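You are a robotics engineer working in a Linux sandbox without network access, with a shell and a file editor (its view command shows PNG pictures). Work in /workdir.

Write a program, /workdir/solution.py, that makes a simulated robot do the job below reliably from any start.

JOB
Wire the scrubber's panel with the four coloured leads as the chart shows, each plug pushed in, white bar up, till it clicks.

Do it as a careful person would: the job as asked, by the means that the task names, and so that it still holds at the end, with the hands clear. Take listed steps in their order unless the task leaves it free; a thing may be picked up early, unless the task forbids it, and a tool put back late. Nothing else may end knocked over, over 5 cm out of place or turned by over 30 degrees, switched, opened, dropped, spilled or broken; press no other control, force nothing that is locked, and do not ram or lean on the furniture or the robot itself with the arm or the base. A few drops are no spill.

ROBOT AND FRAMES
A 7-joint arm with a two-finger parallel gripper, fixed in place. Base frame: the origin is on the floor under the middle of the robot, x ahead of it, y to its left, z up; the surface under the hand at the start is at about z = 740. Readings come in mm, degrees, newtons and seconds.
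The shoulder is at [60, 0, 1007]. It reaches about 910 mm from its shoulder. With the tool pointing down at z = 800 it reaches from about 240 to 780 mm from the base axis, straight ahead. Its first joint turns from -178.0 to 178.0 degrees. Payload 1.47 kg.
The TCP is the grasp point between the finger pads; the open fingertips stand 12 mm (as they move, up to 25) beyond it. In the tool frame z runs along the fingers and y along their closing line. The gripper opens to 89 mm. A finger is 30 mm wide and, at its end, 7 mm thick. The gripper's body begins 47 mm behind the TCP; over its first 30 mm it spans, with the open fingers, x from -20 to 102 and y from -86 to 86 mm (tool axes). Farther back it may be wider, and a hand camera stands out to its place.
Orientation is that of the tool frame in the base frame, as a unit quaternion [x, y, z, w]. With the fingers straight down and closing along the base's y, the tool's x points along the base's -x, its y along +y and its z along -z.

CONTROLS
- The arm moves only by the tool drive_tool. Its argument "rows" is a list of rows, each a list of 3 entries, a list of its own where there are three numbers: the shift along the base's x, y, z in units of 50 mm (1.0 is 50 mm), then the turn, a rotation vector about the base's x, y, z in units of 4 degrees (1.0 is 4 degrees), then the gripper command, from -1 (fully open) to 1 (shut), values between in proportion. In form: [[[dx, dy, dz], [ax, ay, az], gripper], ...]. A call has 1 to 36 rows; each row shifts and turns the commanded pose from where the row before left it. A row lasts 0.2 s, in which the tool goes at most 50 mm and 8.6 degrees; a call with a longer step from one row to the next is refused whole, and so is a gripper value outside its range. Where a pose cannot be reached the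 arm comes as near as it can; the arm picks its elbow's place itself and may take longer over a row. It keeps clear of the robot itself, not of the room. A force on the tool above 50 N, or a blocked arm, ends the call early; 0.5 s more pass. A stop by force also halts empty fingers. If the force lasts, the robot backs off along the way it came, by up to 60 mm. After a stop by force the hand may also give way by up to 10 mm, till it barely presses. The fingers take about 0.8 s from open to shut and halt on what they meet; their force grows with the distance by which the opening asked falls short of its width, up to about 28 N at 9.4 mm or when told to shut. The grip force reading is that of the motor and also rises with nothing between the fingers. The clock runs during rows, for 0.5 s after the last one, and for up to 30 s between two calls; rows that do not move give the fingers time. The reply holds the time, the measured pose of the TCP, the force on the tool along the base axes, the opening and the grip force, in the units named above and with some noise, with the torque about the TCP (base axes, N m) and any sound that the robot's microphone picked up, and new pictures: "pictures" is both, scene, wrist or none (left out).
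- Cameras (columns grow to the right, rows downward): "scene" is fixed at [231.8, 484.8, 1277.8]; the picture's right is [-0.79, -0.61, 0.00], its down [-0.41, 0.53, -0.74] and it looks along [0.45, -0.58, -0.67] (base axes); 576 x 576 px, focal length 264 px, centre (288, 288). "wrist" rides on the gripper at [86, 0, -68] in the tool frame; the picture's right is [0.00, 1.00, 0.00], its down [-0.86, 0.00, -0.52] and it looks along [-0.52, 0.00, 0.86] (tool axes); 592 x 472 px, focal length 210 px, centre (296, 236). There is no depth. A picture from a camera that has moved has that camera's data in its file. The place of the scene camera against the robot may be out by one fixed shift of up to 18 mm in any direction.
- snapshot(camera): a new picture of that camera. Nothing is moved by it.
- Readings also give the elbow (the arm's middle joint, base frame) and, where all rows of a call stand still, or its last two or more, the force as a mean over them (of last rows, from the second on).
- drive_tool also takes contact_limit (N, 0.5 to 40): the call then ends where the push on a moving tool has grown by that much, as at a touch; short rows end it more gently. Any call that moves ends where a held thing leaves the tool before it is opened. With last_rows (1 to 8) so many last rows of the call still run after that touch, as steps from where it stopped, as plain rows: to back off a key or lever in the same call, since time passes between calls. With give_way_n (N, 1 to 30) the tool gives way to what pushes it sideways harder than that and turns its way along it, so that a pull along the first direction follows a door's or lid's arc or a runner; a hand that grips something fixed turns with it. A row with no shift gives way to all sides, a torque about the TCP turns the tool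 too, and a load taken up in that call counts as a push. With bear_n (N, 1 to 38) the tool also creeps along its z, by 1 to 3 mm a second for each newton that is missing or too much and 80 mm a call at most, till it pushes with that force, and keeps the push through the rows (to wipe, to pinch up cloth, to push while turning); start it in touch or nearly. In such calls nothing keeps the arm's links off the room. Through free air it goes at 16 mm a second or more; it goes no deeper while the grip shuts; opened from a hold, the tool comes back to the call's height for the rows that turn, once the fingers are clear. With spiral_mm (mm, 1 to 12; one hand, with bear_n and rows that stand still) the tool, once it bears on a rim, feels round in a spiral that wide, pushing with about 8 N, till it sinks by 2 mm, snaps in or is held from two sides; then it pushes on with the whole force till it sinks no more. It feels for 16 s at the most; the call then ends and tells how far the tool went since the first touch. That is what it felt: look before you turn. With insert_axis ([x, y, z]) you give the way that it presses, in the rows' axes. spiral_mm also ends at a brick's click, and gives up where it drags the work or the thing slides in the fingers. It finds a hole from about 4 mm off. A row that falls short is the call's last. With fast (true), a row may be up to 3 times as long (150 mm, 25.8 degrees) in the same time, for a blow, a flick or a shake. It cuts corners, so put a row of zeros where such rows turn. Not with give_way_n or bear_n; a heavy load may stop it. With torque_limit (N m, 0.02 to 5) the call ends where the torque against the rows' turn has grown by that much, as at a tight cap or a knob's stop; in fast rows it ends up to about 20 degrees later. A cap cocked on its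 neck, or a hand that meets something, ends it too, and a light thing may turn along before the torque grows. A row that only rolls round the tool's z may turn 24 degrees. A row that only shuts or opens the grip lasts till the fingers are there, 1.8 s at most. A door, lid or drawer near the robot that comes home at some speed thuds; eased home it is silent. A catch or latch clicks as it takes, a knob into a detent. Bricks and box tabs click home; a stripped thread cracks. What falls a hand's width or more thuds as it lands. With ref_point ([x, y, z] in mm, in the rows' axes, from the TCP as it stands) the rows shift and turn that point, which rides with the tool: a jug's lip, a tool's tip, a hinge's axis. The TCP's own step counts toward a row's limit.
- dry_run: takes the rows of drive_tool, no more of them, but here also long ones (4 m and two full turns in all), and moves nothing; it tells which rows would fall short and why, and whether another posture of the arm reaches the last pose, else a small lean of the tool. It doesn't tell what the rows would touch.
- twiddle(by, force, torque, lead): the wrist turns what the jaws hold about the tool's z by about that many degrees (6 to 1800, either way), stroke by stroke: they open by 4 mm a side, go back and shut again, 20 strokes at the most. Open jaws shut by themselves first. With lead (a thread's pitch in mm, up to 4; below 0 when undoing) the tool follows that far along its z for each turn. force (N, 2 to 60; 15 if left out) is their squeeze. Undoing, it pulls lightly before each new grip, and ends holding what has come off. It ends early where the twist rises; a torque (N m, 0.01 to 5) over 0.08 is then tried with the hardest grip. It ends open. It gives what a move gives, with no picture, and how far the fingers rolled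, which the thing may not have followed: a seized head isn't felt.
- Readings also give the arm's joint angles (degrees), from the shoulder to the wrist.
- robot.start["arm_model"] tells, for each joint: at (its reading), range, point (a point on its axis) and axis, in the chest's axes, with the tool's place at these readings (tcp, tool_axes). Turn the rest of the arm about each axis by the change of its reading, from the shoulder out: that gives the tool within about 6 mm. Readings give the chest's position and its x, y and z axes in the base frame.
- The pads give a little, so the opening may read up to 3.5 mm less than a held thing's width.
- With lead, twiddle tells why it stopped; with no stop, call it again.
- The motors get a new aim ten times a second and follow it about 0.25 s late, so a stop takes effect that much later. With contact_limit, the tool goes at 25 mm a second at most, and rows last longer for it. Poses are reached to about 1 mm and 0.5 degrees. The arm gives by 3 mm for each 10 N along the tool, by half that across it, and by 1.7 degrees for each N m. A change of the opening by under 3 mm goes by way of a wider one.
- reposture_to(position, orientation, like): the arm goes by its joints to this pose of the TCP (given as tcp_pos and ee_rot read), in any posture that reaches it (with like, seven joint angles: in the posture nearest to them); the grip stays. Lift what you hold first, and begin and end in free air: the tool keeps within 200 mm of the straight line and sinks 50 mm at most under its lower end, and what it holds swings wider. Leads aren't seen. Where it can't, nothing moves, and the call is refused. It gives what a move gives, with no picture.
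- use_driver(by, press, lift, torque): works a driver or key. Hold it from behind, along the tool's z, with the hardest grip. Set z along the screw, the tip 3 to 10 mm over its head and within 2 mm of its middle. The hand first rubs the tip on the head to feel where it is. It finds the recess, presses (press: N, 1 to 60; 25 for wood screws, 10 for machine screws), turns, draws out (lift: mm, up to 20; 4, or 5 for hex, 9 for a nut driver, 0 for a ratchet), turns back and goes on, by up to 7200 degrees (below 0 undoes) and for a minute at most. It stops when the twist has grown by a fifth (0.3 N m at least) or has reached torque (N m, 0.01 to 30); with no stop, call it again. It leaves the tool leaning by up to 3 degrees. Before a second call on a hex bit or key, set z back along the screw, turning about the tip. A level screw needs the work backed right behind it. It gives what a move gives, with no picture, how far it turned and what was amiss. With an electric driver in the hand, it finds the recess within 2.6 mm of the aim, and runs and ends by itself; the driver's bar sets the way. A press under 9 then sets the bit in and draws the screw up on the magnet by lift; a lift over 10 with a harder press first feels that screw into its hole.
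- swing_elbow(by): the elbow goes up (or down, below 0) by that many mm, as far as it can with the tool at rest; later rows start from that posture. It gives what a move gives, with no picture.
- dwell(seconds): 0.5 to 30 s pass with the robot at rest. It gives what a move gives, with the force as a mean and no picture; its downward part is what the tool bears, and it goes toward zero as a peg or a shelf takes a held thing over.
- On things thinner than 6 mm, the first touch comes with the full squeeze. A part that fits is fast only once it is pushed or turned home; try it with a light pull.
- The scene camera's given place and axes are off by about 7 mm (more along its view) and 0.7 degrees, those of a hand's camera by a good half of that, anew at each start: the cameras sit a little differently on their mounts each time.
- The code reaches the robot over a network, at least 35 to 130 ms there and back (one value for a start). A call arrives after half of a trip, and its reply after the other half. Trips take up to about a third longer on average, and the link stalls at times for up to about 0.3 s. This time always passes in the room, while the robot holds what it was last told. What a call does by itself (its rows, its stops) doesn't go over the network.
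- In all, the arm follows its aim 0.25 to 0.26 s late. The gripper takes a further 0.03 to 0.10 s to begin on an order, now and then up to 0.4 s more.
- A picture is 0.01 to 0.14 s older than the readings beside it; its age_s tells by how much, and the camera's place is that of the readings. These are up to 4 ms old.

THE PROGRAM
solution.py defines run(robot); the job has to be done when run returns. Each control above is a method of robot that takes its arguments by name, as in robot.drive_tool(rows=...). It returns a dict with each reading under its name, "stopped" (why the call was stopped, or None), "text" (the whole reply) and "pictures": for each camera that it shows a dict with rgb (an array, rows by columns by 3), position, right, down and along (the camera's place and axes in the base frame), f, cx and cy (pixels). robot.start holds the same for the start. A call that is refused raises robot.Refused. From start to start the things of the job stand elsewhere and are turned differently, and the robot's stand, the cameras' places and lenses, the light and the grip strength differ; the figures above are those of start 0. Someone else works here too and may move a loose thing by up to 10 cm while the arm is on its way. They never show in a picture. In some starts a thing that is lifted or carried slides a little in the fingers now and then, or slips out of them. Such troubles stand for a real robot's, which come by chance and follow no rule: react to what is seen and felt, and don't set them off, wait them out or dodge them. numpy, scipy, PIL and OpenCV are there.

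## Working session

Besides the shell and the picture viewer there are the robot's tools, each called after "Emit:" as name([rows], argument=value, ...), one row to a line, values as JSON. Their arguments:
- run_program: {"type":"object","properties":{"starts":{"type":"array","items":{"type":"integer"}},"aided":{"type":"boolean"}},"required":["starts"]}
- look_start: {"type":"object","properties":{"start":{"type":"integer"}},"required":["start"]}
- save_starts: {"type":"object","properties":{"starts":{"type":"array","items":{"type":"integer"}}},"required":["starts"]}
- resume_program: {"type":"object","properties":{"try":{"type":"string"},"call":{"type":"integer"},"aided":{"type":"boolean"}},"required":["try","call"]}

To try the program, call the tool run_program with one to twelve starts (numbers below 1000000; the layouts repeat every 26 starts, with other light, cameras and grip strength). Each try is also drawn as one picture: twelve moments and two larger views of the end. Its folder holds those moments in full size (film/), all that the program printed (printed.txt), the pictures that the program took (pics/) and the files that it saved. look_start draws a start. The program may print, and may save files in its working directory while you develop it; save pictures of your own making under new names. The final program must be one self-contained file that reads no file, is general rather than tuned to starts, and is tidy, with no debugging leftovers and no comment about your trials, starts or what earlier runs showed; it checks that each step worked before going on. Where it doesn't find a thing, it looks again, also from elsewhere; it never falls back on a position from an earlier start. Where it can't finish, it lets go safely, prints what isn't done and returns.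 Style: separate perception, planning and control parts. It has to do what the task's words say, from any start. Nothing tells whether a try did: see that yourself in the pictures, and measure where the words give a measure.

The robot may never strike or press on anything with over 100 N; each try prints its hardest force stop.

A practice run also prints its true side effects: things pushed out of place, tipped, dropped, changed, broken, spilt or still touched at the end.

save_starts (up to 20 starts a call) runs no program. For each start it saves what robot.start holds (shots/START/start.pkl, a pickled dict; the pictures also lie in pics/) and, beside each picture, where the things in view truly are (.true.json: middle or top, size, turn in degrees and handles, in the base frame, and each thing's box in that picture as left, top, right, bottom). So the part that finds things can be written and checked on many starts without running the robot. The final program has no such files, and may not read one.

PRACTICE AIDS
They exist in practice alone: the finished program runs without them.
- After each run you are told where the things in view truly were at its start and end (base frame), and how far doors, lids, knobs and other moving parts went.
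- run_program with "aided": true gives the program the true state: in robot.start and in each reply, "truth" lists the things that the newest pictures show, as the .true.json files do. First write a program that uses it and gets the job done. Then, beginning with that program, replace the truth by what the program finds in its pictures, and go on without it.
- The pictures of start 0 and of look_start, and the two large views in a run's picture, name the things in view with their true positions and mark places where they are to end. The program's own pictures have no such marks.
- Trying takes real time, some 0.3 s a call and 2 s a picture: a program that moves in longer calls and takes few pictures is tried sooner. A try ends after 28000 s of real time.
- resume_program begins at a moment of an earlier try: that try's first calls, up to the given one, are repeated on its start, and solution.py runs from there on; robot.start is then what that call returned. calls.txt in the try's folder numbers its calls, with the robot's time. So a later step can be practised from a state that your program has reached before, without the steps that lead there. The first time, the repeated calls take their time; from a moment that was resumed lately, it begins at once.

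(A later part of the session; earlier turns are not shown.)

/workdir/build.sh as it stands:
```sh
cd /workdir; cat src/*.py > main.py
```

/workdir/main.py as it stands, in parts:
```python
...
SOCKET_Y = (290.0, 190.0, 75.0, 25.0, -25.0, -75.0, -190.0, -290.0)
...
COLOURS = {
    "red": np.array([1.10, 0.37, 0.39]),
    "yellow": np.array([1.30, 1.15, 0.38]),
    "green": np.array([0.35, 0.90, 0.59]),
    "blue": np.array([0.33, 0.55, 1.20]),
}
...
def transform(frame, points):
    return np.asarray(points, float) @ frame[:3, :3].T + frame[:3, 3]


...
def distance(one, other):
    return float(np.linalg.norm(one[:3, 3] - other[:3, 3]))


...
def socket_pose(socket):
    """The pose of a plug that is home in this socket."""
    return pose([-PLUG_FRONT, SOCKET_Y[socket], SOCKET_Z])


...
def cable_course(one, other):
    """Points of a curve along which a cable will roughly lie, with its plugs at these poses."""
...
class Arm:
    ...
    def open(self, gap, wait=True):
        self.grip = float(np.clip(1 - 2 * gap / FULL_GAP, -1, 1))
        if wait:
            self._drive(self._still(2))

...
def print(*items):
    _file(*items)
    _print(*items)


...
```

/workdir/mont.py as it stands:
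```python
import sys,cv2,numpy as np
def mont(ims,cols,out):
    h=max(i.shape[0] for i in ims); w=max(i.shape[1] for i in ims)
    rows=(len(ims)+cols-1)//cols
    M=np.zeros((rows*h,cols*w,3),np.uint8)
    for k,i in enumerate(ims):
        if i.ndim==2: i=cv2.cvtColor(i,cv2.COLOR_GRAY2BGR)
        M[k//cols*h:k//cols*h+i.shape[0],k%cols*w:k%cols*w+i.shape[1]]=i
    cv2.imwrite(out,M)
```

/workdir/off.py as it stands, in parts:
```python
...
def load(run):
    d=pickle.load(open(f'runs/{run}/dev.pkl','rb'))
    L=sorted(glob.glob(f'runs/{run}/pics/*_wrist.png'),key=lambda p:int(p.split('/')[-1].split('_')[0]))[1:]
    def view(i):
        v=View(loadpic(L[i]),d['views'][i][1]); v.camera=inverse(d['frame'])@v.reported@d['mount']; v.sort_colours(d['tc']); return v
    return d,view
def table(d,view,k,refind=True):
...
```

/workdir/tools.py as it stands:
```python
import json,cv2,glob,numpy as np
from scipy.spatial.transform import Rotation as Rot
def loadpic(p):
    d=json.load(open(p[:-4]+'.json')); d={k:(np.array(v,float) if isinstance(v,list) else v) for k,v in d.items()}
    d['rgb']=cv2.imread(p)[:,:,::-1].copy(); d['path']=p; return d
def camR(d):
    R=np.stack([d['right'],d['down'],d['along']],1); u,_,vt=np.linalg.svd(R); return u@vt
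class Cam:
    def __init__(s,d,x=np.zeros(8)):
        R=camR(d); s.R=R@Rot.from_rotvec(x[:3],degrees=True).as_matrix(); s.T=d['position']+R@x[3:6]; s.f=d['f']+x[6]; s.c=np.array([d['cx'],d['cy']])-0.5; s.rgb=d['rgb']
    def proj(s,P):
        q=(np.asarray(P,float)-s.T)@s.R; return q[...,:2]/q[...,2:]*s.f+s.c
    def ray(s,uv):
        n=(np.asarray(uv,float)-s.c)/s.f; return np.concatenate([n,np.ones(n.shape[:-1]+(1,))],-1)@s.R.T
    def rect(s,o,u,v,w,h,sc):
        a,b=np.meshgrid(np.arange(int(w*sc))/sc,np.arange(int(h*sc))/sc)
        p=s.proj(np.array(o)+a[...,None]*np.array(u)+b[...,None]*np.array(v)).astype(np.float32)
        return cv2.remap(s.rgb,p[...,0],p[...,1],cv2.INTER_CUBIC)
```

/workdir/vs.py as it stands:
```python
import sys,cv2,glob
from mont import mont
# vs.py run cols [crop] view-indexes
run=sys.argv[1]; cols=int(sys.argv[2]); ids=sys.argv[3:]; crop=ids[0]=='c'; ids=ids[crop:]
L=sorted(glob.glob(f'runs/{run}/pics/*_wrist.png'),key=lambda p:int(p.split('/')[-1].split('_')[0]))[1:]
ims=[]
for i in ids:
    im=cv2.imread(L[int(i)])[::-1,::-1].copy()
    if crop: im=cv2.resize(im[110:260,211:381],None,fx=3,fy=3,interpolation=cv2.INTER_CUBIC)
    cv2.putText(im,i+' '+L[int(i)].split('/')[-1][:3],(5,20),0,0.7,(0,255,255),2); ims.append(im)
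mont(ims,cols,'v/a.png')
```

```bash
cd /workdir && grep -E "^(SURVEY|STEP|Setb|   plug|      option|      remedy)" runs/026_start31/log.txt | cut -c1-140 | head -120
```

```text
SURVEY 0 views 6 to 11 t 54.4 seated [] home []
   plug red [-67.7  48.4   8.4] yaw 11.6 pitch 0.0 roll 0.0 match 0.87
   plug red [-87.9 150.4   8.3] yaw 12.0 pitch 0.0 roll 0.0 match 0.85
   plug yellow [-170.1 -271.4    8.5] yaw 7.0 pitch 0.0 roll 0.0 match 0.86
   plug yellow [-182.3 -168.2    8.7] yaw 7.1 pitch 0.0 roll 0.0 match 0.84
   plug green [ -99.4 -123.4    8.5] yaw 37.2 pitch 0.0 roll 0.0 match 0.88
   plug green [-162.1  -40.5    8.2] yaw 37.4 pitch 0.0 roll 0.0 match 0.87
   plug blue [-75.7 346.    7.7] yaw 27.8 pitch 0.0 roll 0.0 match 0.87
   plug blue [-27.8 253.4   7.9] yaw 27.7 pitch 0.0 roll 0.0 match 0.83
      option red 0 regret 0.0 cover 0.0 burden 0.0 0.5
      option red 3 regret 1.4 cover 0.0 burden 0.0 0.0
      option yellow 2 regret 9.4 cover 0.0 burden 0.0 1.8
      option yellow 6 regret 3.6 cover 0.0 burden 0.0 2.7
      option green 5 regret 3.6 cover 0.0 burden 0.0 0.0
      option green 7 regret 0.0 cover 0.0 burden 0.0 2.1
      option blue 1 regret 30.6 cover 0.0 burden 0.0 0.0
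      option blue 4 regret 5.1 cover 0.0 burden 0.0 1.8
STEP insert red body -> 0 side -1 gap 36.0 cost 0.0/0.5 hand [-93. 149.  26.] [12.  0.  0.] to [-39. 290.  57.] t 54.4
Setback with a red plug: the arm was stopped: stopped in row 6: the held thing left the tool; the commanded pose is now the measured one
SURVEY 1 views 13 to 18 t 118.9 seated [] home []
   plug red [-67.9  48.5   8.3] yaw 11.6 pitch 0.0 roll 0.0 match 0.87
   plug red [-86.4 156.4   8.2] yaw 12.3 pitch 0.0 roll 0.0 match 0.86
   plug yellow [-182.3 -168.3    8.4] yaw 7.0 pitch 0.0 roll 0.0 match 0.85
   plug yellow [-170.2 -271.3    8.5] yaw 7.1 pitch 0.0 roll 0.0 match 0.83
   plug green [ -99.6 -123.4    8.1] yaw 37.2 pitch 0.0 roll 0.0 match 0.88
   plug green [-162.   -40.5    8. ] yaw 37.2 pitch 0.0 roll 0.0 match 0.87
   plug blue [-75.8 346.    7.7] yaw 27.9 pitch 0.0 roll 0.0 match 0.88
   plug blue [-27.9 253.4   8. ] yaw 27.8 pitch 0.0 roll 0.0 match 0.82
      option red 0 regret 0.0 cover 0.0 burden 0.0 4.0
      option red 3 regret 1.3 cover 0.0 burden 0.0 0.0
      option yellow 2 regret 9.4 cover 0.0 burden 0.0 2.9
      option yellow 6 regret 3.6 cover 0.0 burden 0.0 20.6
      option green 5 regret 3.6 cover 0.0 burden 0.0 0.5
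      option green 7 regret 0.0 cover 0.0 burden 0.0 2.7
      option blue 1 regret 31.8 cover 0.0 burden 0.0 0.0
      option blue 4 regret 7.3 cover 0.0 burden 0.0 1.8
STEP insert red body -> 3 side -1 gap 36.0 cost 0.0/1.3 hand [-73.  47.  26.] [12.  0.  0.] to [-39.  25.  57.] t 118.9
SURVEY 2 views 21 to 26 t 190.2 seated [3] home [3]
   plug red [-83.2 158.1   8.3] yaw 21.6 pitch 0.0 roll 0.0 match 0.86
   plug yellow [-182.1 -168.3    8.8] yaw 7.1 pitch 0.0 roll 0.0 match 0.84
   plug yellow [-170.  -271.7    8.4] yaw 7.1 pitch 0.0 roll 0.0 match 0.84
   plug green [-162.   -40.5    8.5] yaw 37.1 pitch 0.0 roll 0.0 match 0.89
   plug green [ -99.5 -123.5    8.2] yaw 37.2 pitch 0.0 roll 0.0 match 0.87
   plug blue [-75.9 345.7   8.2] yaw 27.8 pitch 0.0 roll 0.0 match 0.88
   plug blue [-27.9 253.5   8.1] yaw 27.7 pitch 0.0 roll 0.0 match 0.82
      option red 0 regret 0.0 cover 0.0 burden 0.0 4.0
      option yellow 2 regret 1.6 cover 0.0 burden 0.0 3.3
      option yellow 6 regret 4.0 cover 0.0 burden 0.0 0.5
      option green 5 regret 4.0 cover 0.0 burden 0.0 0.5
      option green 7 regret 0.0 cover 0.0 burden 0.0 2.7
      option blue 1 regret 32.0 cover 0.0 burden 0.0 0.0
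      option blue 4 regret 3.7 cover 0.0 burden 0.0 1.8
STEP insert green body -> 7 side 1 gap 36.0 cost 0.8/2.7 hand [-106. -129.   28.] [37. -8.  0.] to [ -43. -290.   59.] t 190.2
SURVEY 3 views 29 to 34 t 267.0 seated [3, 7] home [3, 7]
   plug red [-83.1 158.    7.8] yaw 21.6 pitch 0.0 roll 0.0 match 0.87
   plug yellow [-182.1 -168.5    8.3] yaw 7.0 pitch 0.0 roll 0.0 match 0.84
   plug yellow [-170.3 -271.7    8.3] yaw 6.9 pitch 0.0 roll 0.0 match 0.81
   plug green [-153.6  -44.8    8.3] yaw 76.5 pitch 0.0 roll 0.0 match 0.88
   plug blue [-76.  345.8   8.2] yaw 27.6 pitch 0.0 roll 0.0 match 0.88
   plug blue [-28.2 253.5   8.3] yaw 27.7 pitch 0.0 roll 0.0 match 0.82
      option red 0 regret 0.0 cover 0.0 burden 0.0 4.5
      option yellow 2 regret 0.0 cover 0.0 burden 0.0 0.0
      option yellow 6 regret 4.9 cover 0.0 burden 0.0 17.8
      option green 5 regret 7.5 cover 0.0 burden 0.0 0.0
      option blue 1 regret 31.9 cover 0.0 burden 0.0 0.0
      option blue 4 regret 5.6 cover 0.0 burden 0.0 1.8
STEP insert yellow body -> 2 side 1 gap 36.0 cost 0.0/0.0 hand [-188. -169.   26.] [7. 0. 0.] to [-39.  75.  57.] t 267.0
SURVEY 4 views 37 to 42 t 348.1 seated [2, 3, 7] home [2, 3, 7]
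   plug red [-16.8 195.8   8.4] yaw 13.8 pitch 0.0 roll 0.0 match 0.79
   plug yellow [-159.7 -205.     8.9] yaw -70.9 pitch 0.0 roll 0.0 match 0.84
   plug green [-130.6   74.4   12.6] yaw 86.7 pitch -18.6 roll 3.6 match 0.87
   plug blue [-75.9 346.    7.9] yaw 27.9 pitch 0.0 roll 0.0 match 0.88
   plug blue [-27.9 253.6   8.1] yaw 27.7 pitch 0.0 roll 0.0 match 0.82
      option red 0 regret 18.5 cover 0.0 burden 7.2 0.8
      option yellow 6 regret 0.0 cover 0.0 burden 2.0 None
      option green 5 regret 14.9 cover 22.0 burden 0.0 56.5
      option blue 1 regret 39.1 cover 0.0 burden 0.0 0.0
      option blue 4 regret 0.3 cover 0.0 burden 0.0 1.8
STEP insert blue body -> 4 side 1 gap 31.0 cost 1.8/2.1 hand [-36. 249.  28.] [28. -8. -0.] to [-43. -25.  59.] t 348.1
SURVEY 5 views 45 to 49 t 417.7 seated [2, 3, 4, 7] home [2, 3, 4, 7]
   plug red [-16.7 195.7   8.5] yaw 13.4 pitch 0.0 roll 0.0 match 0.79
   plug yellow [-159.7 -205.1    8.2] yaw -71.0 pitch 0.0 roll 0.0 match 0.82
   plug green [-130.5   73.8   12.7] yaw 86.6 pitch -19.7 roll -1.6 match 0.84
   plug blue [-108.   242.9    8.3] yaw 53.9 pitch 0.0 roll 0.0 match 0.88
      option red 0 regret 20.0 cover 0.0 burden 7.2 0.8
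      option yellow 6 regret 0.0 cover 0.0 burden 2.0 None
      option green 5 regret 14.8 cover 17.6 burden 0.0 49.1
      option blue 1 regret 7.6 cover 0.0 burden 0.0 0.0
STEP insert blue body -> 1 side 1 gap 36.0 cost 0.0/7.6 hand [-111.  238.   26.] [54.  0.  0.] to [-39. 190.  57.] t 417.7
SURVEY 6 views 52 to 56 t 477.2 seated [1, 2, 3, 4, 7] home [1, 2, 3, 4, 7]
   plug red [ -7.8 200.1   7.7] yaw 12.7 pitch 0.0 roll 0.0 match 0.76
   plug yellow [-159.8 -204.9    8.4] yaw -71.2 pitch 0.0 roll 0.0 match 0.82
   plug green [-131.    71.3   11.7] yaw 87.0 pitch -18.1 roll 3.7 match 0.81
      option red 0 regret 14.1 cover 164.0 burden 6.3 None
      option yellow 6 regret 0.0 cover 0.0 burden 2.0 None
      option green 5 regret 14.5 cover 28.8 burden 0.0 69.7
      remedy yellow 6 ('lay', 'body', 13.2)
STEP lay yellow body -> None side -1 gap 36.0 cost 0.0/17.9 hand [-162. -200.   26.] [-71.   0.   0.] to [ -75. -189.   28.] t 477.2
SURVEY 7 views 58 to 62 t 534.2 seated [1, 2, 3, 4, 7] home [1, 2, 3, 4, 7]
   plug yellow [ -65.4 -191.     8.3] yaw -39.5 pitch 0.0 roll 0.0 match 0.84
   plug green [-132.6   64.3   11.8] yaw 85.6 pitch -10.5 roll -6.0 match 0.89
SURVEY 8 views 63 to 69 t 564.9 seated [1, 2, 3, 4, 7] home [1, 2, 3, 4, 7]
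   plug red [-11.5 195.2  12.9] yaw 25.8 pitch -1.1 roll 94.6 match 0.79
   plug yellow [ -65.2 -191.3    8. ] yaw -39.7 pitch 0.0 roll 0.0 match 0.85
   plug green [-132.7   64.3   11.9] yaw 85.7 pitch -11.3 roll -5.7 match 0.91
      option red 0 regret 11.6 cover 169.2 burden 6.3 None
      option yellow 6 regret 4.2 cover 0.0 burden 2.0 0.5
      option green 5 regret 0.0 cover 30.0 burden 0.0 90.1
STEP insert yellow body -> 6 side 1 gap 36.0 cost 0.0/6.7 hand [ -69. -188.   26.] [-40.   0.   0.] to [ -39. -190.   58.] t 564.9
SURVEY 9 views 72 to 75 t 624.9 seated [1, 2, 3, 4, 6, 7] home [1, 2, 3, 4, 6, 7]
   plug green [-134.4   58.    12. ] yaw 86.6 pitch -9.4 roll -9.0 match 0.90
SURVEY 10 views 76 to 82 t 649.8 seated [1, 2, 3, 4, 6, 7] home [1, 2, 3, 4, 6, 7]
   plug green [-134.5   57.7   12.3] yaw 86.6 pitch -9.3 roll -9.5 match 0.90
      option green 5 regret 0.0 cover 36.4 burden 0.0 61.0
      remedy green 5 ('lay', 'body', 40.4)
STEP lay green body -> None side -1 gap 36.0 cost 2.8/34.2 hand [-137.   72.   32.] [-95.  -9.  10.] to [-60. -75.  32.] t 649.8
SURVEY 11 views 84 to 90 t 724.0 seated [1, 2, 3, 4, 6, 7] home [1, 2, 3, 4, 6, 7]
   plug red [-94.2  85.1  11.3] yaw 43.5 pitch -15.4 roll 2.5 match 0.84
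   plug green [-91.8 -39.4  35. ] yaw 18.8 pitch 15.4 roll -7.4 match 0.81
      option red 0 regret 0.0 cover 0.0 burden 10.3 11.0
```

```bash
cd /workdir && sed -n 86,112p runs/026_start59/calls.txt | cut -c1-100; cat exp.sh; cat x6.py | head -30; cat ortho.py
```

```text
86 179.1 s drive_tool
87 184.1 s drive_tool
88 185.3 s drive_tool
89 186.9 s drive_tool
90 187.0 s dry_run
91 190.1 s drive_tool
92 190.9 s drive_tool
93 191.1 s dry_run
94 193.6 s drive_tool
95 194.4 s drive_tool
96 194.6 s dry_run
97 196.4 s drive_tool
98 197.9 s drive_tool
99 198.1 s dry_run
100 199.9 s drive_tool
101 200.7 s drive_tool
102 200.8 s dry_run
103 202.7 s drive_tool
104 203.4 s drive_tool
105 204.3 s drive_tool
106 206.7 s drive_tool
107 218.8 s drive_tool
108 220.3 s drive_tool
109 221.8 s drive_tool
110 223.2 s drive_tool
111 225.5 s drive_tool
112 228.6 s reposture_to
# exp.sh run file : builds solution.py = main + calibration of run + experiment
cd /workdir; sh build.sh; python3 - "$1" "$2" <<'P'
import sys,pickle,numpy as np
d=pickle.load(open(f'runs/{sys.argv[1]}/dev.pkl','rb'))
s=open('main.py').read()+f'''
def prepared(robot):
    job=Job(robot); a=job.arm
    a.frame=np.array({d['frame'].tolist()}); a.mount=np.array({d['mount'].tolist()}); a.table_colour=np.array({d['tc'].tolist()}); job.wiring={d['wiring']}
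    a.grip=1.0 if robot.start['grip_force']>10 else 1-2*robot.start['finger_gap']/FULL_GAP
    return job,a
def show(a,tag,held=np.eye(4),ref=np.zeros(3)):
    h=a.hand@held
    print(tag,'t',a.reply['time_s'],(h[:3,3]-ref).round(1),Rotation.from_matrix(h[:3,:3]).as_euler('ZYX',degrees=True).round(1),'F',(a.frame[:3,:3].T@a.reply['contact_force']).round(1),'gap',a.gap,'J',np.round(a.reply['joint angles']).astype(int).tolist())
'''+open(sys.argv[2]).read()
open('solution.py','w').write(s)
P
def run(robot):
    job,a=prepared(robot); socket=0; home=socket_pose(socket)
    held=pose([4.4,-0.9,-17.9])
    for pitch,roll,yaw in ((0,0,0),(-11,0,0),(-7,0,0),(-15,0,0),(0,8,0),(0,-8,0),(0,0,-7),(0,0,0),(6,0,0),(11,0,0)):
        held=measure_held(a.look(),'red',a.hand,held)
        print('== pitch',pitch,roll,yaw,'held',held[:3,3].round(1),round(Plug('',held,0).pitch,1))
        start=shifted(before_socket(socket),[4,0,0])@pose([10,0,0],yaw=yaw,pitch=pitch,roll=roll)@pose([-10,0,0])@inverse(held)
        a.settle(start,0.8,tries=3)
        a.feel(shifted(a.hand,[23,0,0]),force=4,stride=1.5)
        ok=job.push_home(held,socket); show(a,'pushed %d'%ok,held,home[:3,3])
        a._drive(a._rows([shifted(a.hand,[-24,0,0])],5,5)+a._still(1))
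        a.settle(before_socket(socket)@inverse(held),1,tries=1)
import sys
from off import *
from mont import mont
ims=[]
for run in sys.argv[1:]:
    d,view=load(run)
    xs=np.arange(300,-560,-2.0); ys=np.arange(820,-820,-2.0); g=plane_grid(xs,ys,0)
    acc=np.zeros(g.shape); w=np.zeros(g.shape[:2])
    for i in range(0,len(d['views']),max(1,len(d['views'])//50)):
        v=view(i); px=v.project(g); ok=v.sees(px)&(((g-v.camera[:3,3])@v.camera[:3,2])>10)
        k=ok*(200/np.linalg.norm(g-v.camera[:3,3],axis=2))**4*(v.camera[2,3]>150)
        acc+=k[...,None]*v.read(v.rgb,px); w+=k
    im=(acc/(w[...,None]+1e-12)).astype(np.uint8)[...,::-1].copy()
    for x in range(-500,300,100): cv2.line(im,(0,(300-x)//2),(820,(300-x)//2),(255,255,255),1); cv2.putText(im,str(x),(2,(300-x)//2),0,0.4,(0,255,255))
    for y in range(-800,801,200): cv2.line(im,((820-y)//2,0),((820-y)//2,430),(255,255,255),1); cv2.putText(im,str(y),((820-y)//2,12),0,0.4,(0,255,255))
    s=transform(inverse(d['frame']),SHOULDER); print(run,s.round())
    ims.append(im)
mont(ims,2,'v/a.png')
```

```bash
cd /workdir && cat off.py | head -50; cat drags.py | head -30; nproc
```

```text
# offline replay of a run's surveys:  off.py run [survey numbers]
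import sys,pickle,glob,time,json,cv2,numpy as np
from main import *
import main; main._file=main._print; print=main._print
from tools import loadpic
def load(run):
    d=pickle.load(open(f'runs/{run}/dev.pkl','rb'))
    L=sorted(glob.glob(f'runs/{run}/pics/*_wrist.png'),key=lambda p:int(p.split('/')[-1].split('_')[0]))[1:]
    def view(i):
        v=View(loadpic(L[i]),d['views'][i][1]); v.camera=inverse(d['frame'])@v.reported@d['mount']; v.sort_colours(d['tc']); return v
    return d,view
def table(d,view,k,refind=True):
    s=d['surveys'][k]; S=[view(i) for i in range(s['first'],s['last']+1)]; W=d['wiring']
    seated={n:Plug(*p) for n,p in s['seated'].items()}
    loose=[Plug(*p) for p in s['loose']]
    if refind:
        known=[Plug(*p) for p in d['surveys'][k-1]['loose']] if k else []
        loose=[]
        for col in COLOURS:
            n=sum(w==col and j not in seated for j,w in enumerate(W)); loose+=find_plugs(S,col,n,seated,known) if n else []
    return S,Table(map_leads(S),loose,seated)
if __name__=='__main__':
    d,view=load(sys.argv[1])
    for k in map(int,sys.argv[2:]):
        t=time.time(); S,T=table(d,view,k); t1=time.time()
        print('--- survey',k,'seated',sorted(T.seated))
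        for p in d['surveys'][k]['loose']: print('  was',describe(Plug(*p)))
        for p in T.loose: print('  now',describe(p))
        st=Planner(Reach(d['frame'],d['surveys'][k]['side']),T,d['wiring'],[]).next_step()
        class A: reply={'time_s':0}
        if st: log_step(st,A)
        print('times %.1f %.1f'%(t1-t,time.time()-t1))
import sys,re,glob,os
for d in sorted(glob.glob('runs/0*_start*')):
    if int(d[5:8])<int(sys.argv[1]): continue
    f=d+'/log.txt'; f=f if os.path.exists(f) else d+'/printed.txt'
    if not os.path.exists(f): continue
    L=open(f).read().split('\n')
    for i,l in enumerate(L):
        m=re.match(r'STEP (%s) (\w+)'%(sys.argv[2] if len(sys.argv)>2 else 'drag'),l)
        if m:
            col=m.group(2); j=max(k for k in range(i) if L[k].startswith('SURVEY'))
            print(d[5:],L[j][L[j].index('seated'):][:40]); 
            for k in range(j,i):
                if L[k].startswith('   plug '+col): print('   before',L[k][8:])
            print('  ',l[:150])
            k=i+1
            while k<len(L) and not L[k].startswith('SURVEY'):
                if L[k].startswith('Setb'): print('  ',L[k][:120])
                k+=1
            k+=1
            while k<len(L) and L[k].startswith('   plug'):
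                if L[k].startswith('   plug '+col): print('   after ',L[k][8:])
                k+=1
2
```

```bash
cd /workdir && cat > knock.py <<'E'
import glob,pickle,sys,numpy as np
from main import *
import builtins; print=builtins.print
rows=[]
for d in sorted(glob.glob('runs/0*_start*')):
    if int(d[5:8])<int(sys.argv[1]): continue
    try: D=pickle.load(open(d+'/dev.pkl','rb'))
    except Exception: continue
    S=D['surveys']; W=D['wiring']
    for k,(a,b) in enumerate(zip(S,S[1:])):
        new=set(b['seated'])-set(a['seated'])
        if len(new)!=1 or len(a['loose'])+len(a['seated'])<8 or len(b['loose'])+len(b['seated'])<8: continue
        s=new.pop(); col=W[s]
        def ends(sv,c): return [p for cc,p,m in sv['loose'] if cc==c]+[socket_pose(n) for n in sv['seated'] if W[n]==c]
        mine=[p for cc,p,m in a['loose'] if cc==col]
        mine.sort(key=lambda p:-transform(p,[-70,0,0])[1]); socks=[n for n in range(8) if W[n]==col and n not in a['seated']]
        P=mine[socks.index(s)]; partner=[e for e in ends(a,col) if e is not P][0]
        c0=cable_course(P,partner); c1=cable_course(socket_pose(s),partner)
        for c in COLOURS:
            if c==col: continue
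            la=[p for cc,p,m in a['loose'] if cc==c]; lb=[p for cc,p,m in b['loose'] if cc==c]
            if not la or len(la)!=len(lb): continue
            disp=min(max(distance(x,y) for x,y in zip(la,perm)) for perm in itertools.permutations(lb))
            e=ends(a,c); q=cable_course(e[0],e[1])
            G=np.linalg.norm(c0[:,None]-q[None],axis=2); i,j=np.unravel_index(G.argmin(),G.shape)
            rows.append((d[5:],k,col,s,c,len(la),round(disp),round(G.min()),i,j,round(SOCKET_Y[s]-P[1,3]),len(mine),np.round(la[0][:2,3]).tolist(),np.round(P[:2,3]).tolist()))
print(len(rows))
for nl in (1,2):
  for cross in (True,False):
    R=[r for r in rows if r[5]==nl and (r[7]<8)==cross]; v=np.array([r[6] for r in R])
    print('loose',nl,'cross',cross,len(R),'>20:',(v>20).sum(),'>50:',(v>50).sum())
for r in rows:
    if r[6]>45: print(r)
E
OMP_NUM_THREADS=1 python knock.py 15
```

```text
768
loose 1 cross True 166 >20: 26 >50: 13
loose 1 cross False 232 >20: 6 >50: 3
loose 2 cross True 47 >20: 14 >50: 11
loose 2 cross False 323 >20: 8 >50: 4
('016_start16', 2, 'yellow', 2, 'green', 1, 153, 4, np.int64(5), np.int64(12), 281, 2, [-36.0, -70.0], [-68.0, -206.0])
('016_start16', 9, 'red', 0, 'green', 1, 120, 71, np.int64(31), np.int64(0), 155, 1, [-142.0, -31.0], [-91.0, 135.0])
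('016_start19', 1, 'yellow', 2, 'green', 2, 52, 2, np.int64(4), np.int64(18), 251, 2, [-89.0, -58.0], [-142.0, -176.0])
('016_start23', 2, 'yellow', 2, 'green', 2, 64, 3, np.int64(7), np.int64(21), 170, 2, [-92.0, -10.0], [-127.0, -95.0])
('016_start25', 0, 'red', 0, 'green', 2, 105, 6, np.int64(31), np.int64(4), 284, 2, [-104.0, -33.0], [-30.0, 6.0])
('016_start25', 2, 'red', 3, 'green', 2, 66, 9, np.int64(6), np.int64(39), 53, 1, [-88.0, -153.0], [-114.0, -28.0])
('016_start40', 3, 'yellow', 2, 'green', 1, 157, 4, np.int64(1), np.int64(9), 266, 2, [-81.0, -80.0], [-135.0, -191.0])
('020_start28', 0, 'green', 7, 'red', 2, 115, 4, np.int64(33), np.int64(37), -202, 2, [-112.0, 169.0], [-84.0, -88.0])
('020_start30', 0, 'red', 0, 'green', 2, 59, 0, np.int64(21), np.int64(13), 135, 2, [-73.0, -8.0], [-119.0, 155.0])
('020_start37', 1, 'green', 7, 'yellow', 1, 98, 3, np.int64(39), np.int64(27), -237, 2, [-100.0, -182.0], [-130.0, -53.0])
('020_start38', 1, 'red', 3, 'blue', 2, 68, 18, np.int64(17), np.int64(39), -36, 1, [-193.0, 284.0], [-81.0, 61.0])
('020_start39', 2, 'green', 5, 'red', 1, 105, 5, np.int64(2), np.int64(0), -89, 2, [-117.0, 2.0], [-76.0, 14.0])
('020_start48', 9, 'green', 7, 'yellow', 1, 57, 4, np.int64(28), np.int64(1), -167, 1, [-182.0, -100.0], [-125.0, -123.0])
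('020_start50', 5, 'green', 5, 'yellow', 1, 67, 3, np.int64(4), np.int64(1), 39, 1, [-108.0, -168.0], [-59.0, -114.0])
('020_start51', 0, 'red', 0, 'green', 2, 102, 6, np.int64(32), np.int64(3), 284, 2, [-104.0, -33.0], [-30.0, 6.0])
('020_start55', 6, 'yellow', 6, 'green', 1, 63, 5, np.int64(7), np.int64(3), 0, 1, [-95.0, -49.0], [-70.0, -190.0])
('020_start66', 5, 'yellow', 2, 'green', 1, 168, 4, np.int64(1), np.int64(9), 267, 2, [-81.0, -80.0], [-135.0, -192.0])
('025_start54', 0, 'green', 7, 'red', 2, 114, 4, np.int64(33), np.int64(2), -202, 2, [-75.0, 71.0], [-84.0, -88.0])
('025_start56', 0, 'red', 0, 'green', 2, 60, 2, np.int64(32), np.int64(5), 135, 2, [-73.0, -9.0], [-119.0, 155.0])
('025_start63', 2, 'green', 7, 'yellow', 1, 100, 1, np.int64(39), np.int64(27), -247, 2, [-101.0, -172.0], [-121.0, -43.0])
('025_start64', 2, 'red', 3, 'blue', 2, 79, 16, np.int64(17), np.int64(39), -33, 1, [-193.0, 284.0], [-78.0, 58.0])
('025_start76', 0, 'red', 0, 'blue', 2, 85, 0, np.int64(8), np.int64(37), 142, 2, [-171.0, 293.0], [-38.0, 148.0])
('025_start77', 0, 'red', 0, 'green', 2, 112, 6, np.int64(31), np.int64(4), 284, 2, [-104.0, -33.0], [-30.0, 6.0])
('025_start77', 2, 'red', 3, 'green', 2, 62, 12, np.int64(7), np.int64(39), 44, 1, [-86.0, -152.0], [-112.0, -19.0])
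('025_start81', 5, 'yellow', 6, 'green', 1, 74, 1, np.int64(5), np.int64(7), 0, 1, [-93.0, -27.0], [-91.0, -190.0])
('025_start92', 5, 'yellow', 2, 'green', 1, 156, 4, np.int64(1), np.int64(9), 266, 2, [-81.0, -79.0], [-135.0, -191.0])
('026_start31', 3, 'yellow', 2, 'red', 1, 76, 207, np.int64(0), np.int64(29), 244, 2, [-83.0, 158.0], [-182.0, -169.0])
('026_start31', 3, 'yellow', 2, 'green', 1, 121, 1, np.int64(39), np.int64(23), 244, 2, [-154.0, -45.0], [-182.0, -169.0])
('026_start42', 2, 'yellow', 2, 'green', 1, 148, 4, np.int64(5), np.int64(12), 281, 2, [-35.0, -68.0], [-68.0, -206.0])
('026_start42', 4, 'red', 0, 'green', 1, 80, 43, np.int64(30), np.int64(0), 148, 1, [-162.0, 8.0], [-89.0, 142.0])
('026_start45', 1, 'yellow', 2, 'green', 2, 53, 2, np.int64(4), np.int64(18), 251, 2, [-89.0, -58.0], [-141.0, -176.0])
```

```bash
cd /workdir && cat >> knock.py <<'E'
print('----')
for r in rows:
    if r[7]<8 and abs(r[10])>170: print(r[:8],int(r[8]),int(r[9]),r[10:])
E
OMP_NUM_THREADS=1 python knock.py 15 | sed -n '/----/,$p' | sort -t, -k3,5 | cut -c1-150
```

```text
----
('016_start29', 1, 'blue', 4, 'red', 1, 0, 3) 6 23 (-263, 2, [-126.0, 63.0], [-85.0, 238.0])
('016_start33', 2, 'blue', 4, 'red', 1, 18, 1) 9 12 (-261, 2, [-42.0, 84.0], [-37.0, 236.0])
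('020_start30', 2, 'blue', 4, 'red', 1, 2, 3) 32 28 (-178, 2, [-45.0, 61.0], [-29.0, 153.0])
('020_start47', 2, 'blue', 4, 'red', 1, 4, 4) 11 20 (-259, 2, [-93.0, 54.0], [-34.0, 234.0])
('020_start50', 1, 'blue', 4, 'red', 2, 29, 1) 7 20 (-230, 2, [-69.0, 49.0], [-119.0, 205.0])
('020_start55', 1, 'blue', 4, 'red', 1, 1, 2) 6 23 (-263, 2, [-125.0, 63.0], [-85.0, 238.0])
('025_start56', 2, 'blue', 4, 'red', 1, 1, 4) 10 17 (-178, 2, [-44.0, 61.0], [-29.0, 153.0])
('025_start81', 1, 'blue', 4, 'red', 1, 0, 2) 6 23 (-263, 2, [-126.0, 63.0], [-86.0, 238.0])
('016_start29', 3, 'green', 7, 'blue', 1, 0, 2) 34 16 (-184, 2, [-93.0, 208.0], [-162.0, -106.0])
('020_start30', 3, 'green', 7, 'blue', 1, 6, 5) 35 10 (-206, 2, [-31.0, 215.0], [-105.0, -84.0])
('020_start55', 3, 'green', 7, 'blue', 1, 0, 3) 34 15 (-184, 2, [-95.0, 203.0], [-162.0, -106.0])
('025_start81', 3, 'green', 7, 'blue', 1, 0, 3) 34 16 (-184, 2, [-95.0, 205.0], [-162.0, -106.0])
('026_start32', 4, 'green', 7, 'blue', 1, 0, 4) 38 29 (-192, 2, [-79.0, 212.0], [-83.0, -98.0])
('020_start28', 0, 'green', 7, 'red', 2, 115, 4) 33 37 (-202, 2, [-112.0, 169.0], [-84.0, -88.0])
('020_start30', 3, 'green', 7, 'red', 1, 13, 4) 37 4 (-206, 2, [-43.0, 61.0], [-105.0, -84.0])
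('020_start37', 1, 'green', 7, 'red', 2, 0, 3) 38 7 (-237, 2, [-71.0, 119.0], [-130.0, -53.0])
('025_start54', 0, 'green', 7, 'red', 2, 114, 4) 33 2 (-202, 2, [-75.0, 71.0], [-84.0, -88.0])
('025_start63', 2, 'green', 7, 'red', 2, 0, 3) 38 7 (-247, 2, [-71.0, 119.0], [-121.0, -43.0])
('016_start29', 3, 'green', 7, 'yellow', 2, 4, 2) 5 21 (-184, 2, [-93.0, -186.0], [-162.0, -106.0])
('020_start37', 1, 'green', 7, 'yellow', 1, 98, 3) 39 27 (-237, 2, [-100.0, -182.0], [-130.0, -53.0])
('020_start55', 3, 'green', 7, 'yellow', 2, 4, 2) 5 21 (-184, 2, [-93.0, -186.0], [-162.0, -106.0])
('025_start63', 2, 'green', 7, 'yellow', 1, 100, 1) 39 27 (-247, 2, [-101.0, -172.0], [-121.0, -43.0])
('025_start81', 3, 'green', 7, 'yellow', 2, 4, 2) 5 21 (-184, 2, [-93.0, -186.0], [-162.0, -106.0])
('026_start32', 4, 'green', 7, 'yellow', 1, 40, 1) 15 9 (-192, 2, [-154.0, -120.0], [-83.0, -98.0])
('016_start19', 4, 'red', 0, 'blue', 1, 2, 2) 2 12 (174, 1, [-90.0, 221.0], [-132.0, 116.0])
('026_start45', 5, 'red', 0, 'blue', 1, 8, 2) 29 22 (175, 1, [-83.0, 229.0], [-132.0, 115.0])
('016_start25', 0, 'red', 0, 'green', 2, 105, 6) 31 4 (284, 2, [-104.0, -33.0], [-30.0, 6.0])
('020_start39', 0, 'red', 0, 'green', 2, 4, 2) 25 13 (282, 2, [-122.0, -168.0], [-106.0, 8.0])
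('020_start51', 0, 'red', 0, 'green', 2, 102, 6) 32 3 (284, 2, [-104.0, -33.0], [-30.0, 6.0])
('025_start65', 0, 'red', 0, 'green', 2, 1, 2) 25 26 (282, 2, [-64.0, -37.0], [-105.0, 8.0])
('025_start77', 0, 'red', 0, 'green', 2, 112, 6) 31 4 (284, 2, [-104.0, -33.0], [-30.0, 6.0])
('016_start19', 4, 'red', 0, 'yellow', 1, 0, 5) 28 20 (174, 1, [-191.0, -202.0], [-132.0, 116.0])
('016_start22', 5, 'red', 0, 'yellow', 1, 4, 4) 31 24 (180, 1, [-78.0, -205.0], [-109.0, 110.0])
('020_start37', 5, 'red', 0, 'yellow', 1, 9, 3) 26 15 (171, 2, [-184.0, -214.0], [-71.0, 119.0])
('020_start48', 6, 'red', 0, 'yellow', 1, 4, 5) 31 23 (176, 1, [-81.0, -192.0], [-105.0, 114.0])
('025_start63', 7, 'red', 0, 'yellow', 1, 8, 3) 26 14 (171, 2, [-183.0, -211.0], [-71.0, 119.0])
('025_start74', 5, 'red', 0, 'yellow', 1, 5, 3) 31 24 (180, 1, [-77.0, -205.0], [-108.0, 110.0])
('026_start45', 5, 'red', 0, 'yellow', 1, 34, 4) 27 19 (175, 1, [-197.0, -192.0], [-132.0, 115.0])
('016_start16', 2, 'yellow', 2, 'green', 1, 153, 4) 5 12 (281, 2, [-36.0, -70.0], [-68.0, -206.0])
('016_start17', 4, 'yellow', 2, 'green', 1, 8, 1) 6 3 (309, 2, [-83.0, -178.0], [-64.0, -234.0])
('016_start19', 1, 'yellow', 2, 'green', 2, 52, 2) 4 18 (251, 2, [-89.0, -58.0], [-142.0, -176.0])
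('016_start40', 3, 'yellow', 2, 'green', 1, 157, 4) 1 9 (266, 2, [-81.0, -80.0], [-135.0, -191.0])
('020_start28', 2, 'yellow', 2, 'green', 1, 31, 4) 5 21 (324, 2, [-36.0, -15.0], [-59.0, -249.0])
('020_start66', 5, 'yellow', 2, 'green', 1, 168, 4) 1 9 (267, 2, [-81.0, -80.0], [-135.0, -192.0])
('025_start54', 1, 'yellow', 2, 'green', 1, 4, 4) 5 20 (324, 2, [-21.0, -22.0], [-58.0, -249.0])
('025_start92', 5, 'yellow', 2, 'green', 1, 156, 4) 1 9 (266, 2, [-81.0, -79.0], [-135.0, -191.0])
('026_start31', 3, 'yellow', 2, 'green', 1, 121, 1) 39 23 (244, 2, [-154.0, -45.0], [-182.0, -169.0])
('026_start35', 2, 'yellow', 2, 'green', 1, 2, 4) 9 19 (304, 2, [-76.0, -53.0], [-49.0, -229.0])
('026_start42', 2, 'yellow', 2, 'green', 1, 148, 4) 5 12 (281, 2, [-35.0, -68.0], [-68.0, -206.0])
('026_start43', 4, 'yellow', 2, 'green', 1, 11, 1) 14 10 (308, 2, [-82.0, -180.0], [-64.0, -233.0])
('026_start45', 1, 'yellow', 2, 'green', 2, 53, 2) 4 18 (251, 2, [-89.0, -58.0], [-141.0, -176.0])
```

```bash
cd /workdir && python vs.py 026_start31 3 40 39 78 79 86 87 && grep -E "^(SURVEY|STEP|Setb|   plug|      option|      remedy)" runs/026_start31/log.txt | cut -c1-140 | sed -n '116,170p'
```

```text
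STEP lay green body -> None side -1 gap 36.0 cost 2.8/34.2 hand [-137.   72.   32.] [-95.  -9.  10.] to [-60. -75.  32.] t 649.8
SURVEY 11 views 84 to 90 t 724.0 seated [1, 2, 3, 4, 6, 7] home [1, 2, 3, 4, 6, 7]
   plug red [-94.2  85.1  11.3] yaw 43.5 pitch -15.4 roll 2.5 match 0.84
   plug green [-91.8 -39.4  35. ] yaw 18.8 pitch 15.4 roll -7.4 match 0.81
      option red 0 regret 0.0 cover 0.0 burden 10.3 11.0
      option green 5 regret 0.0 cover 0.0 burden 0.0 6.0
STEP insert green body -> 5 side 1 gap 31.0 cost 5.5/6.0 hand [-104.  -41.   55.] [ 21. -15.  -8.] to [-40. -75.  62.] t 724.0
Setback with a green plug: the plug has slid too far in the fingers
SURVEY 12 views 93 to 96 t 787.6 seated [1, 2, 3, 4, 6, 7] home [1, 2, 3, 4, 6, 7]
   plug red [-99.7  89.5  11.4] yaw 46.0 pitch -13.6 roll 3.3 match 0.84
   plug green [-52.2 -77.8  14.7] yaw -10.4 pitch -11.2 roll 23.7 match 0.83
      option red 0 regret 0.0 cover 0.0 burden 0.0 39.5
      option green 5 regret 0.0 cover 0.0 burden 0.0 1.0
STEP insert green body -> 5 side 1 gap 31.0 cost 1.0/1.0 hand [-54. -87.  36.] [-6. 10. 24.] to [-39. -75.  62.] t 787.6
SURVEY 13 views 99 to 101 t 844.6 seated [1, 2, 3, 4, 5, 6, 7] home [1, 2, 3, 4, 5, 6, 7]
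   plug red [-95.4  87.6  11.8] yaw 60.0 pitch -14.1 roll 3.3 match 0.84
      option red 0 regret 0.0 cover 1.2 burden 0.0 63.7
      remedy red 0 ('drag', 'cable', 29.0)
STEP drag red cable -> None side 1 gap 22.0 cost 8.9/27.4 hand [-167.  -41.   25.] [75.  0.  0.] to [-232.   -3.   26.] t 844.6
SURVEY 14 views 102 to 104 t 880.8 seated [1, 2, 3, 4, 5, 6, 7] home [1, 2, 3, 4, 5, 6, 7]
   plug red [-106.4   66.3   10.9] yaw 41.5 pitch -6.7 roll 0.4 match 0.88
      option red 0 regret 0.0 cover 0.0 burden 0.0 32.9
      remedy red 0 ('lay', 'body', 34.0)
STEP lay red body -> None side 1 gap 27.0 cost 31.9/30.4 hand [-115.   58.   35.] [41.  7. -0.] to [-85. 260.  32.] t 880.8
SURVEY 15 views 106 to 108 t 931.8 seated [1, 2, 3, 4, 5, 6, 7] home [1, 2, 3, 4, 5, 6, 7]
SURVEY 16 views 109 to 115 t 959.9 seated [1, 2, 3, 4, 5, 6, 7] home [1, 2, 3, 4, 5, 6, 7]
SURVEY 17 views 116 to 122 t 988.5 seated [1, 2, 3, 4, 5, 6, 7] home [1, 2, 3, 4, 5, 6, 7]
   plug red [-22.2 174.5   7.8] yaw 4.7 pitch 0.0 roll 0.0 match 0.80
      option red 0 regret 0.0 cover 72.0 burden 0.0 None
      remedy red 0 ('drag', 'cable', 43.9)
STEP drag red cable -> None side 1 gap 14.0 cost 36.3/36.4 hand [-89. 144.  27.] [ 50.   0. -10.] to [-109.  103.   28.] t 988.5
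SURVEY 18 views 123 to 125 t 1024.2 seated [1, 2, 3, 4, 5, 6, 7] home [1, 2, 3, 4, 5, 6, 7]
   plug red [-41.8 128.5   8.4] yaw -8.7 pitch 0.0 roll 0.0 match 0.86
      option red 0 regret 0.0 cover 0.0 burden 0.0 2.5
STEP insert red body -> 0 side 1 gap 36.0 cost 2.5/2.5 hand [-50. 130.  28.] [-9. -8.  0.] to [-43. 290.  59.] t 1024.2
SURVEY 19 views 128 to 132 t 1091.3 seated [0, 1, 2, 3, 4, 5, 6, 7] home [0, 1, 2, 3, 4, 6, 7]
STEP press green boot -> 5 side 1 gap 13.0 cost 0.4/0.4 hand [-52. -75.  65.] [ 0. -4.  0.] to [-43. -75.  65.] t 1091.3
SURVEY 20 views 133 to 137 t 1127.1 seated [0, 1, 2, 3, 4, 5, 6, 7] home [0, 1, 3, 4, 6, 7]
STEP press yellow boot -> 2 side 1 gap 13.0 cost 0.4/0.4 hand [-52.  75.  65.] [ 0. -4.  0.] to [-43.  75.  65.] t 1127.1
STEP press green boot -> 5 side 1 gap 13.0 cost 1.0/5.0 hand [-54. -75.  66.] [  0. -10.   0.] to [-45. -75.  66.] t 1153.6
SURVEY 21 views 138 to 142 t 1182.8 seated [0, 1, 2, 3, 4, 5, 6, 7] home [0, 1, 3, 4, 5, 6, 7]
STEP press yellow boot -> 2 side 1 gap 13.0 cost 1.0/5.0 hand [-54.  75.  66.] [  0. -10.   0.] to [-45.  75.  66.] t 1182.8
SURVEY 22 views 143 to 147 t 1228.6 seated [0, 1, 2, 3, 4, 5, 6, 7] home [0, 1, 2, 3, 4, 5, 6, 7]
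```

View /workdir/v/a.png

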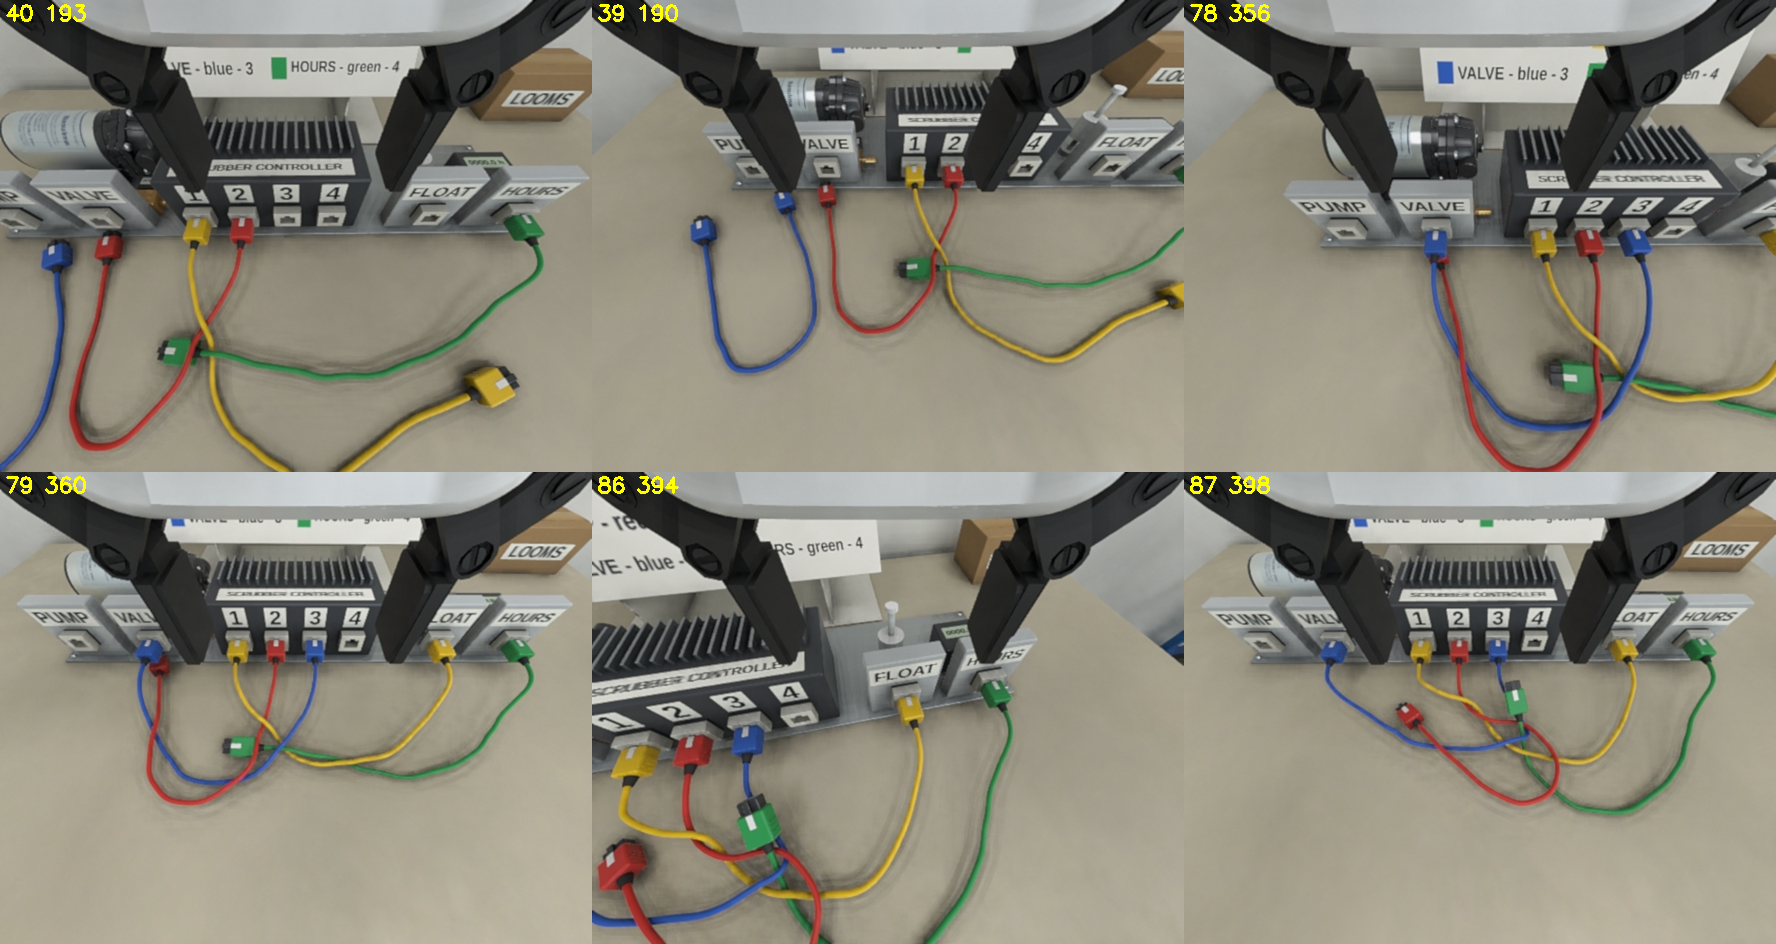

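```bash
cd /workdir && cp -r src src_v7 && cat > cache.py <<'E'
# cache tables of recorded surveys
import glob,pickle,sys,os
from off import *
for d in sorted(glob.glob('runs/0*_start*')):
    run=d[5:]
    if int(run[:3])<int(sys.argv[1]) or int(run[:3])>int(sys.argv[2]) or not os.path.exists(d+'/dev.pkl') or os.path.exists(f'cache/{run}.pkl'): continue
    try: D,view=load(run)
    except Exception as e: continue
    if len(D['surveys'])<8: continue
    out=[]
    for k,s in enumerate(D['surveys']):
        S,T=table(D,view,k,False)
        out.append(dict(leads={c:np.round(m.heights*4).astype(np.uint8) for c,m in T.leads.items()},s=s))
    import gzip
    pickle.dump(dict(frame=D['frame'],wiring=D['wiring'],tables=out),gzip.open(f'cache/{run}.pkl','wb'))
    print(run,len(out),flush=True)
E
mkdir -p cache; sh build.sh; (OMP_NUM_THREADS=1 python cache.py 20 20 > c1.txt 2>&1; OMP_NUM_THREADS=1 python cache.py 25 25 >> c1.txt 2>&1) & OMP_NUM_THREADS=1 timeout 550 python cache.py 26 26; cat c1.txt
```

```text
026_start26 13
026_start31 23
026_start32 14
026_start34 15
026_start35 11
026_start36 14
026_start41 18
026_start42 11
026_start43 10
026_start44 14
026_start45 15
026_start59 13
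020_start27 11
020_start28 16
020_start30 14
020_start37 12
020_start38 11
020_start39 12
020_start47 11
020_start48 13
020_start50 15
020_start51 11
020_start55 10
020_start66 19
025_start53 11
```

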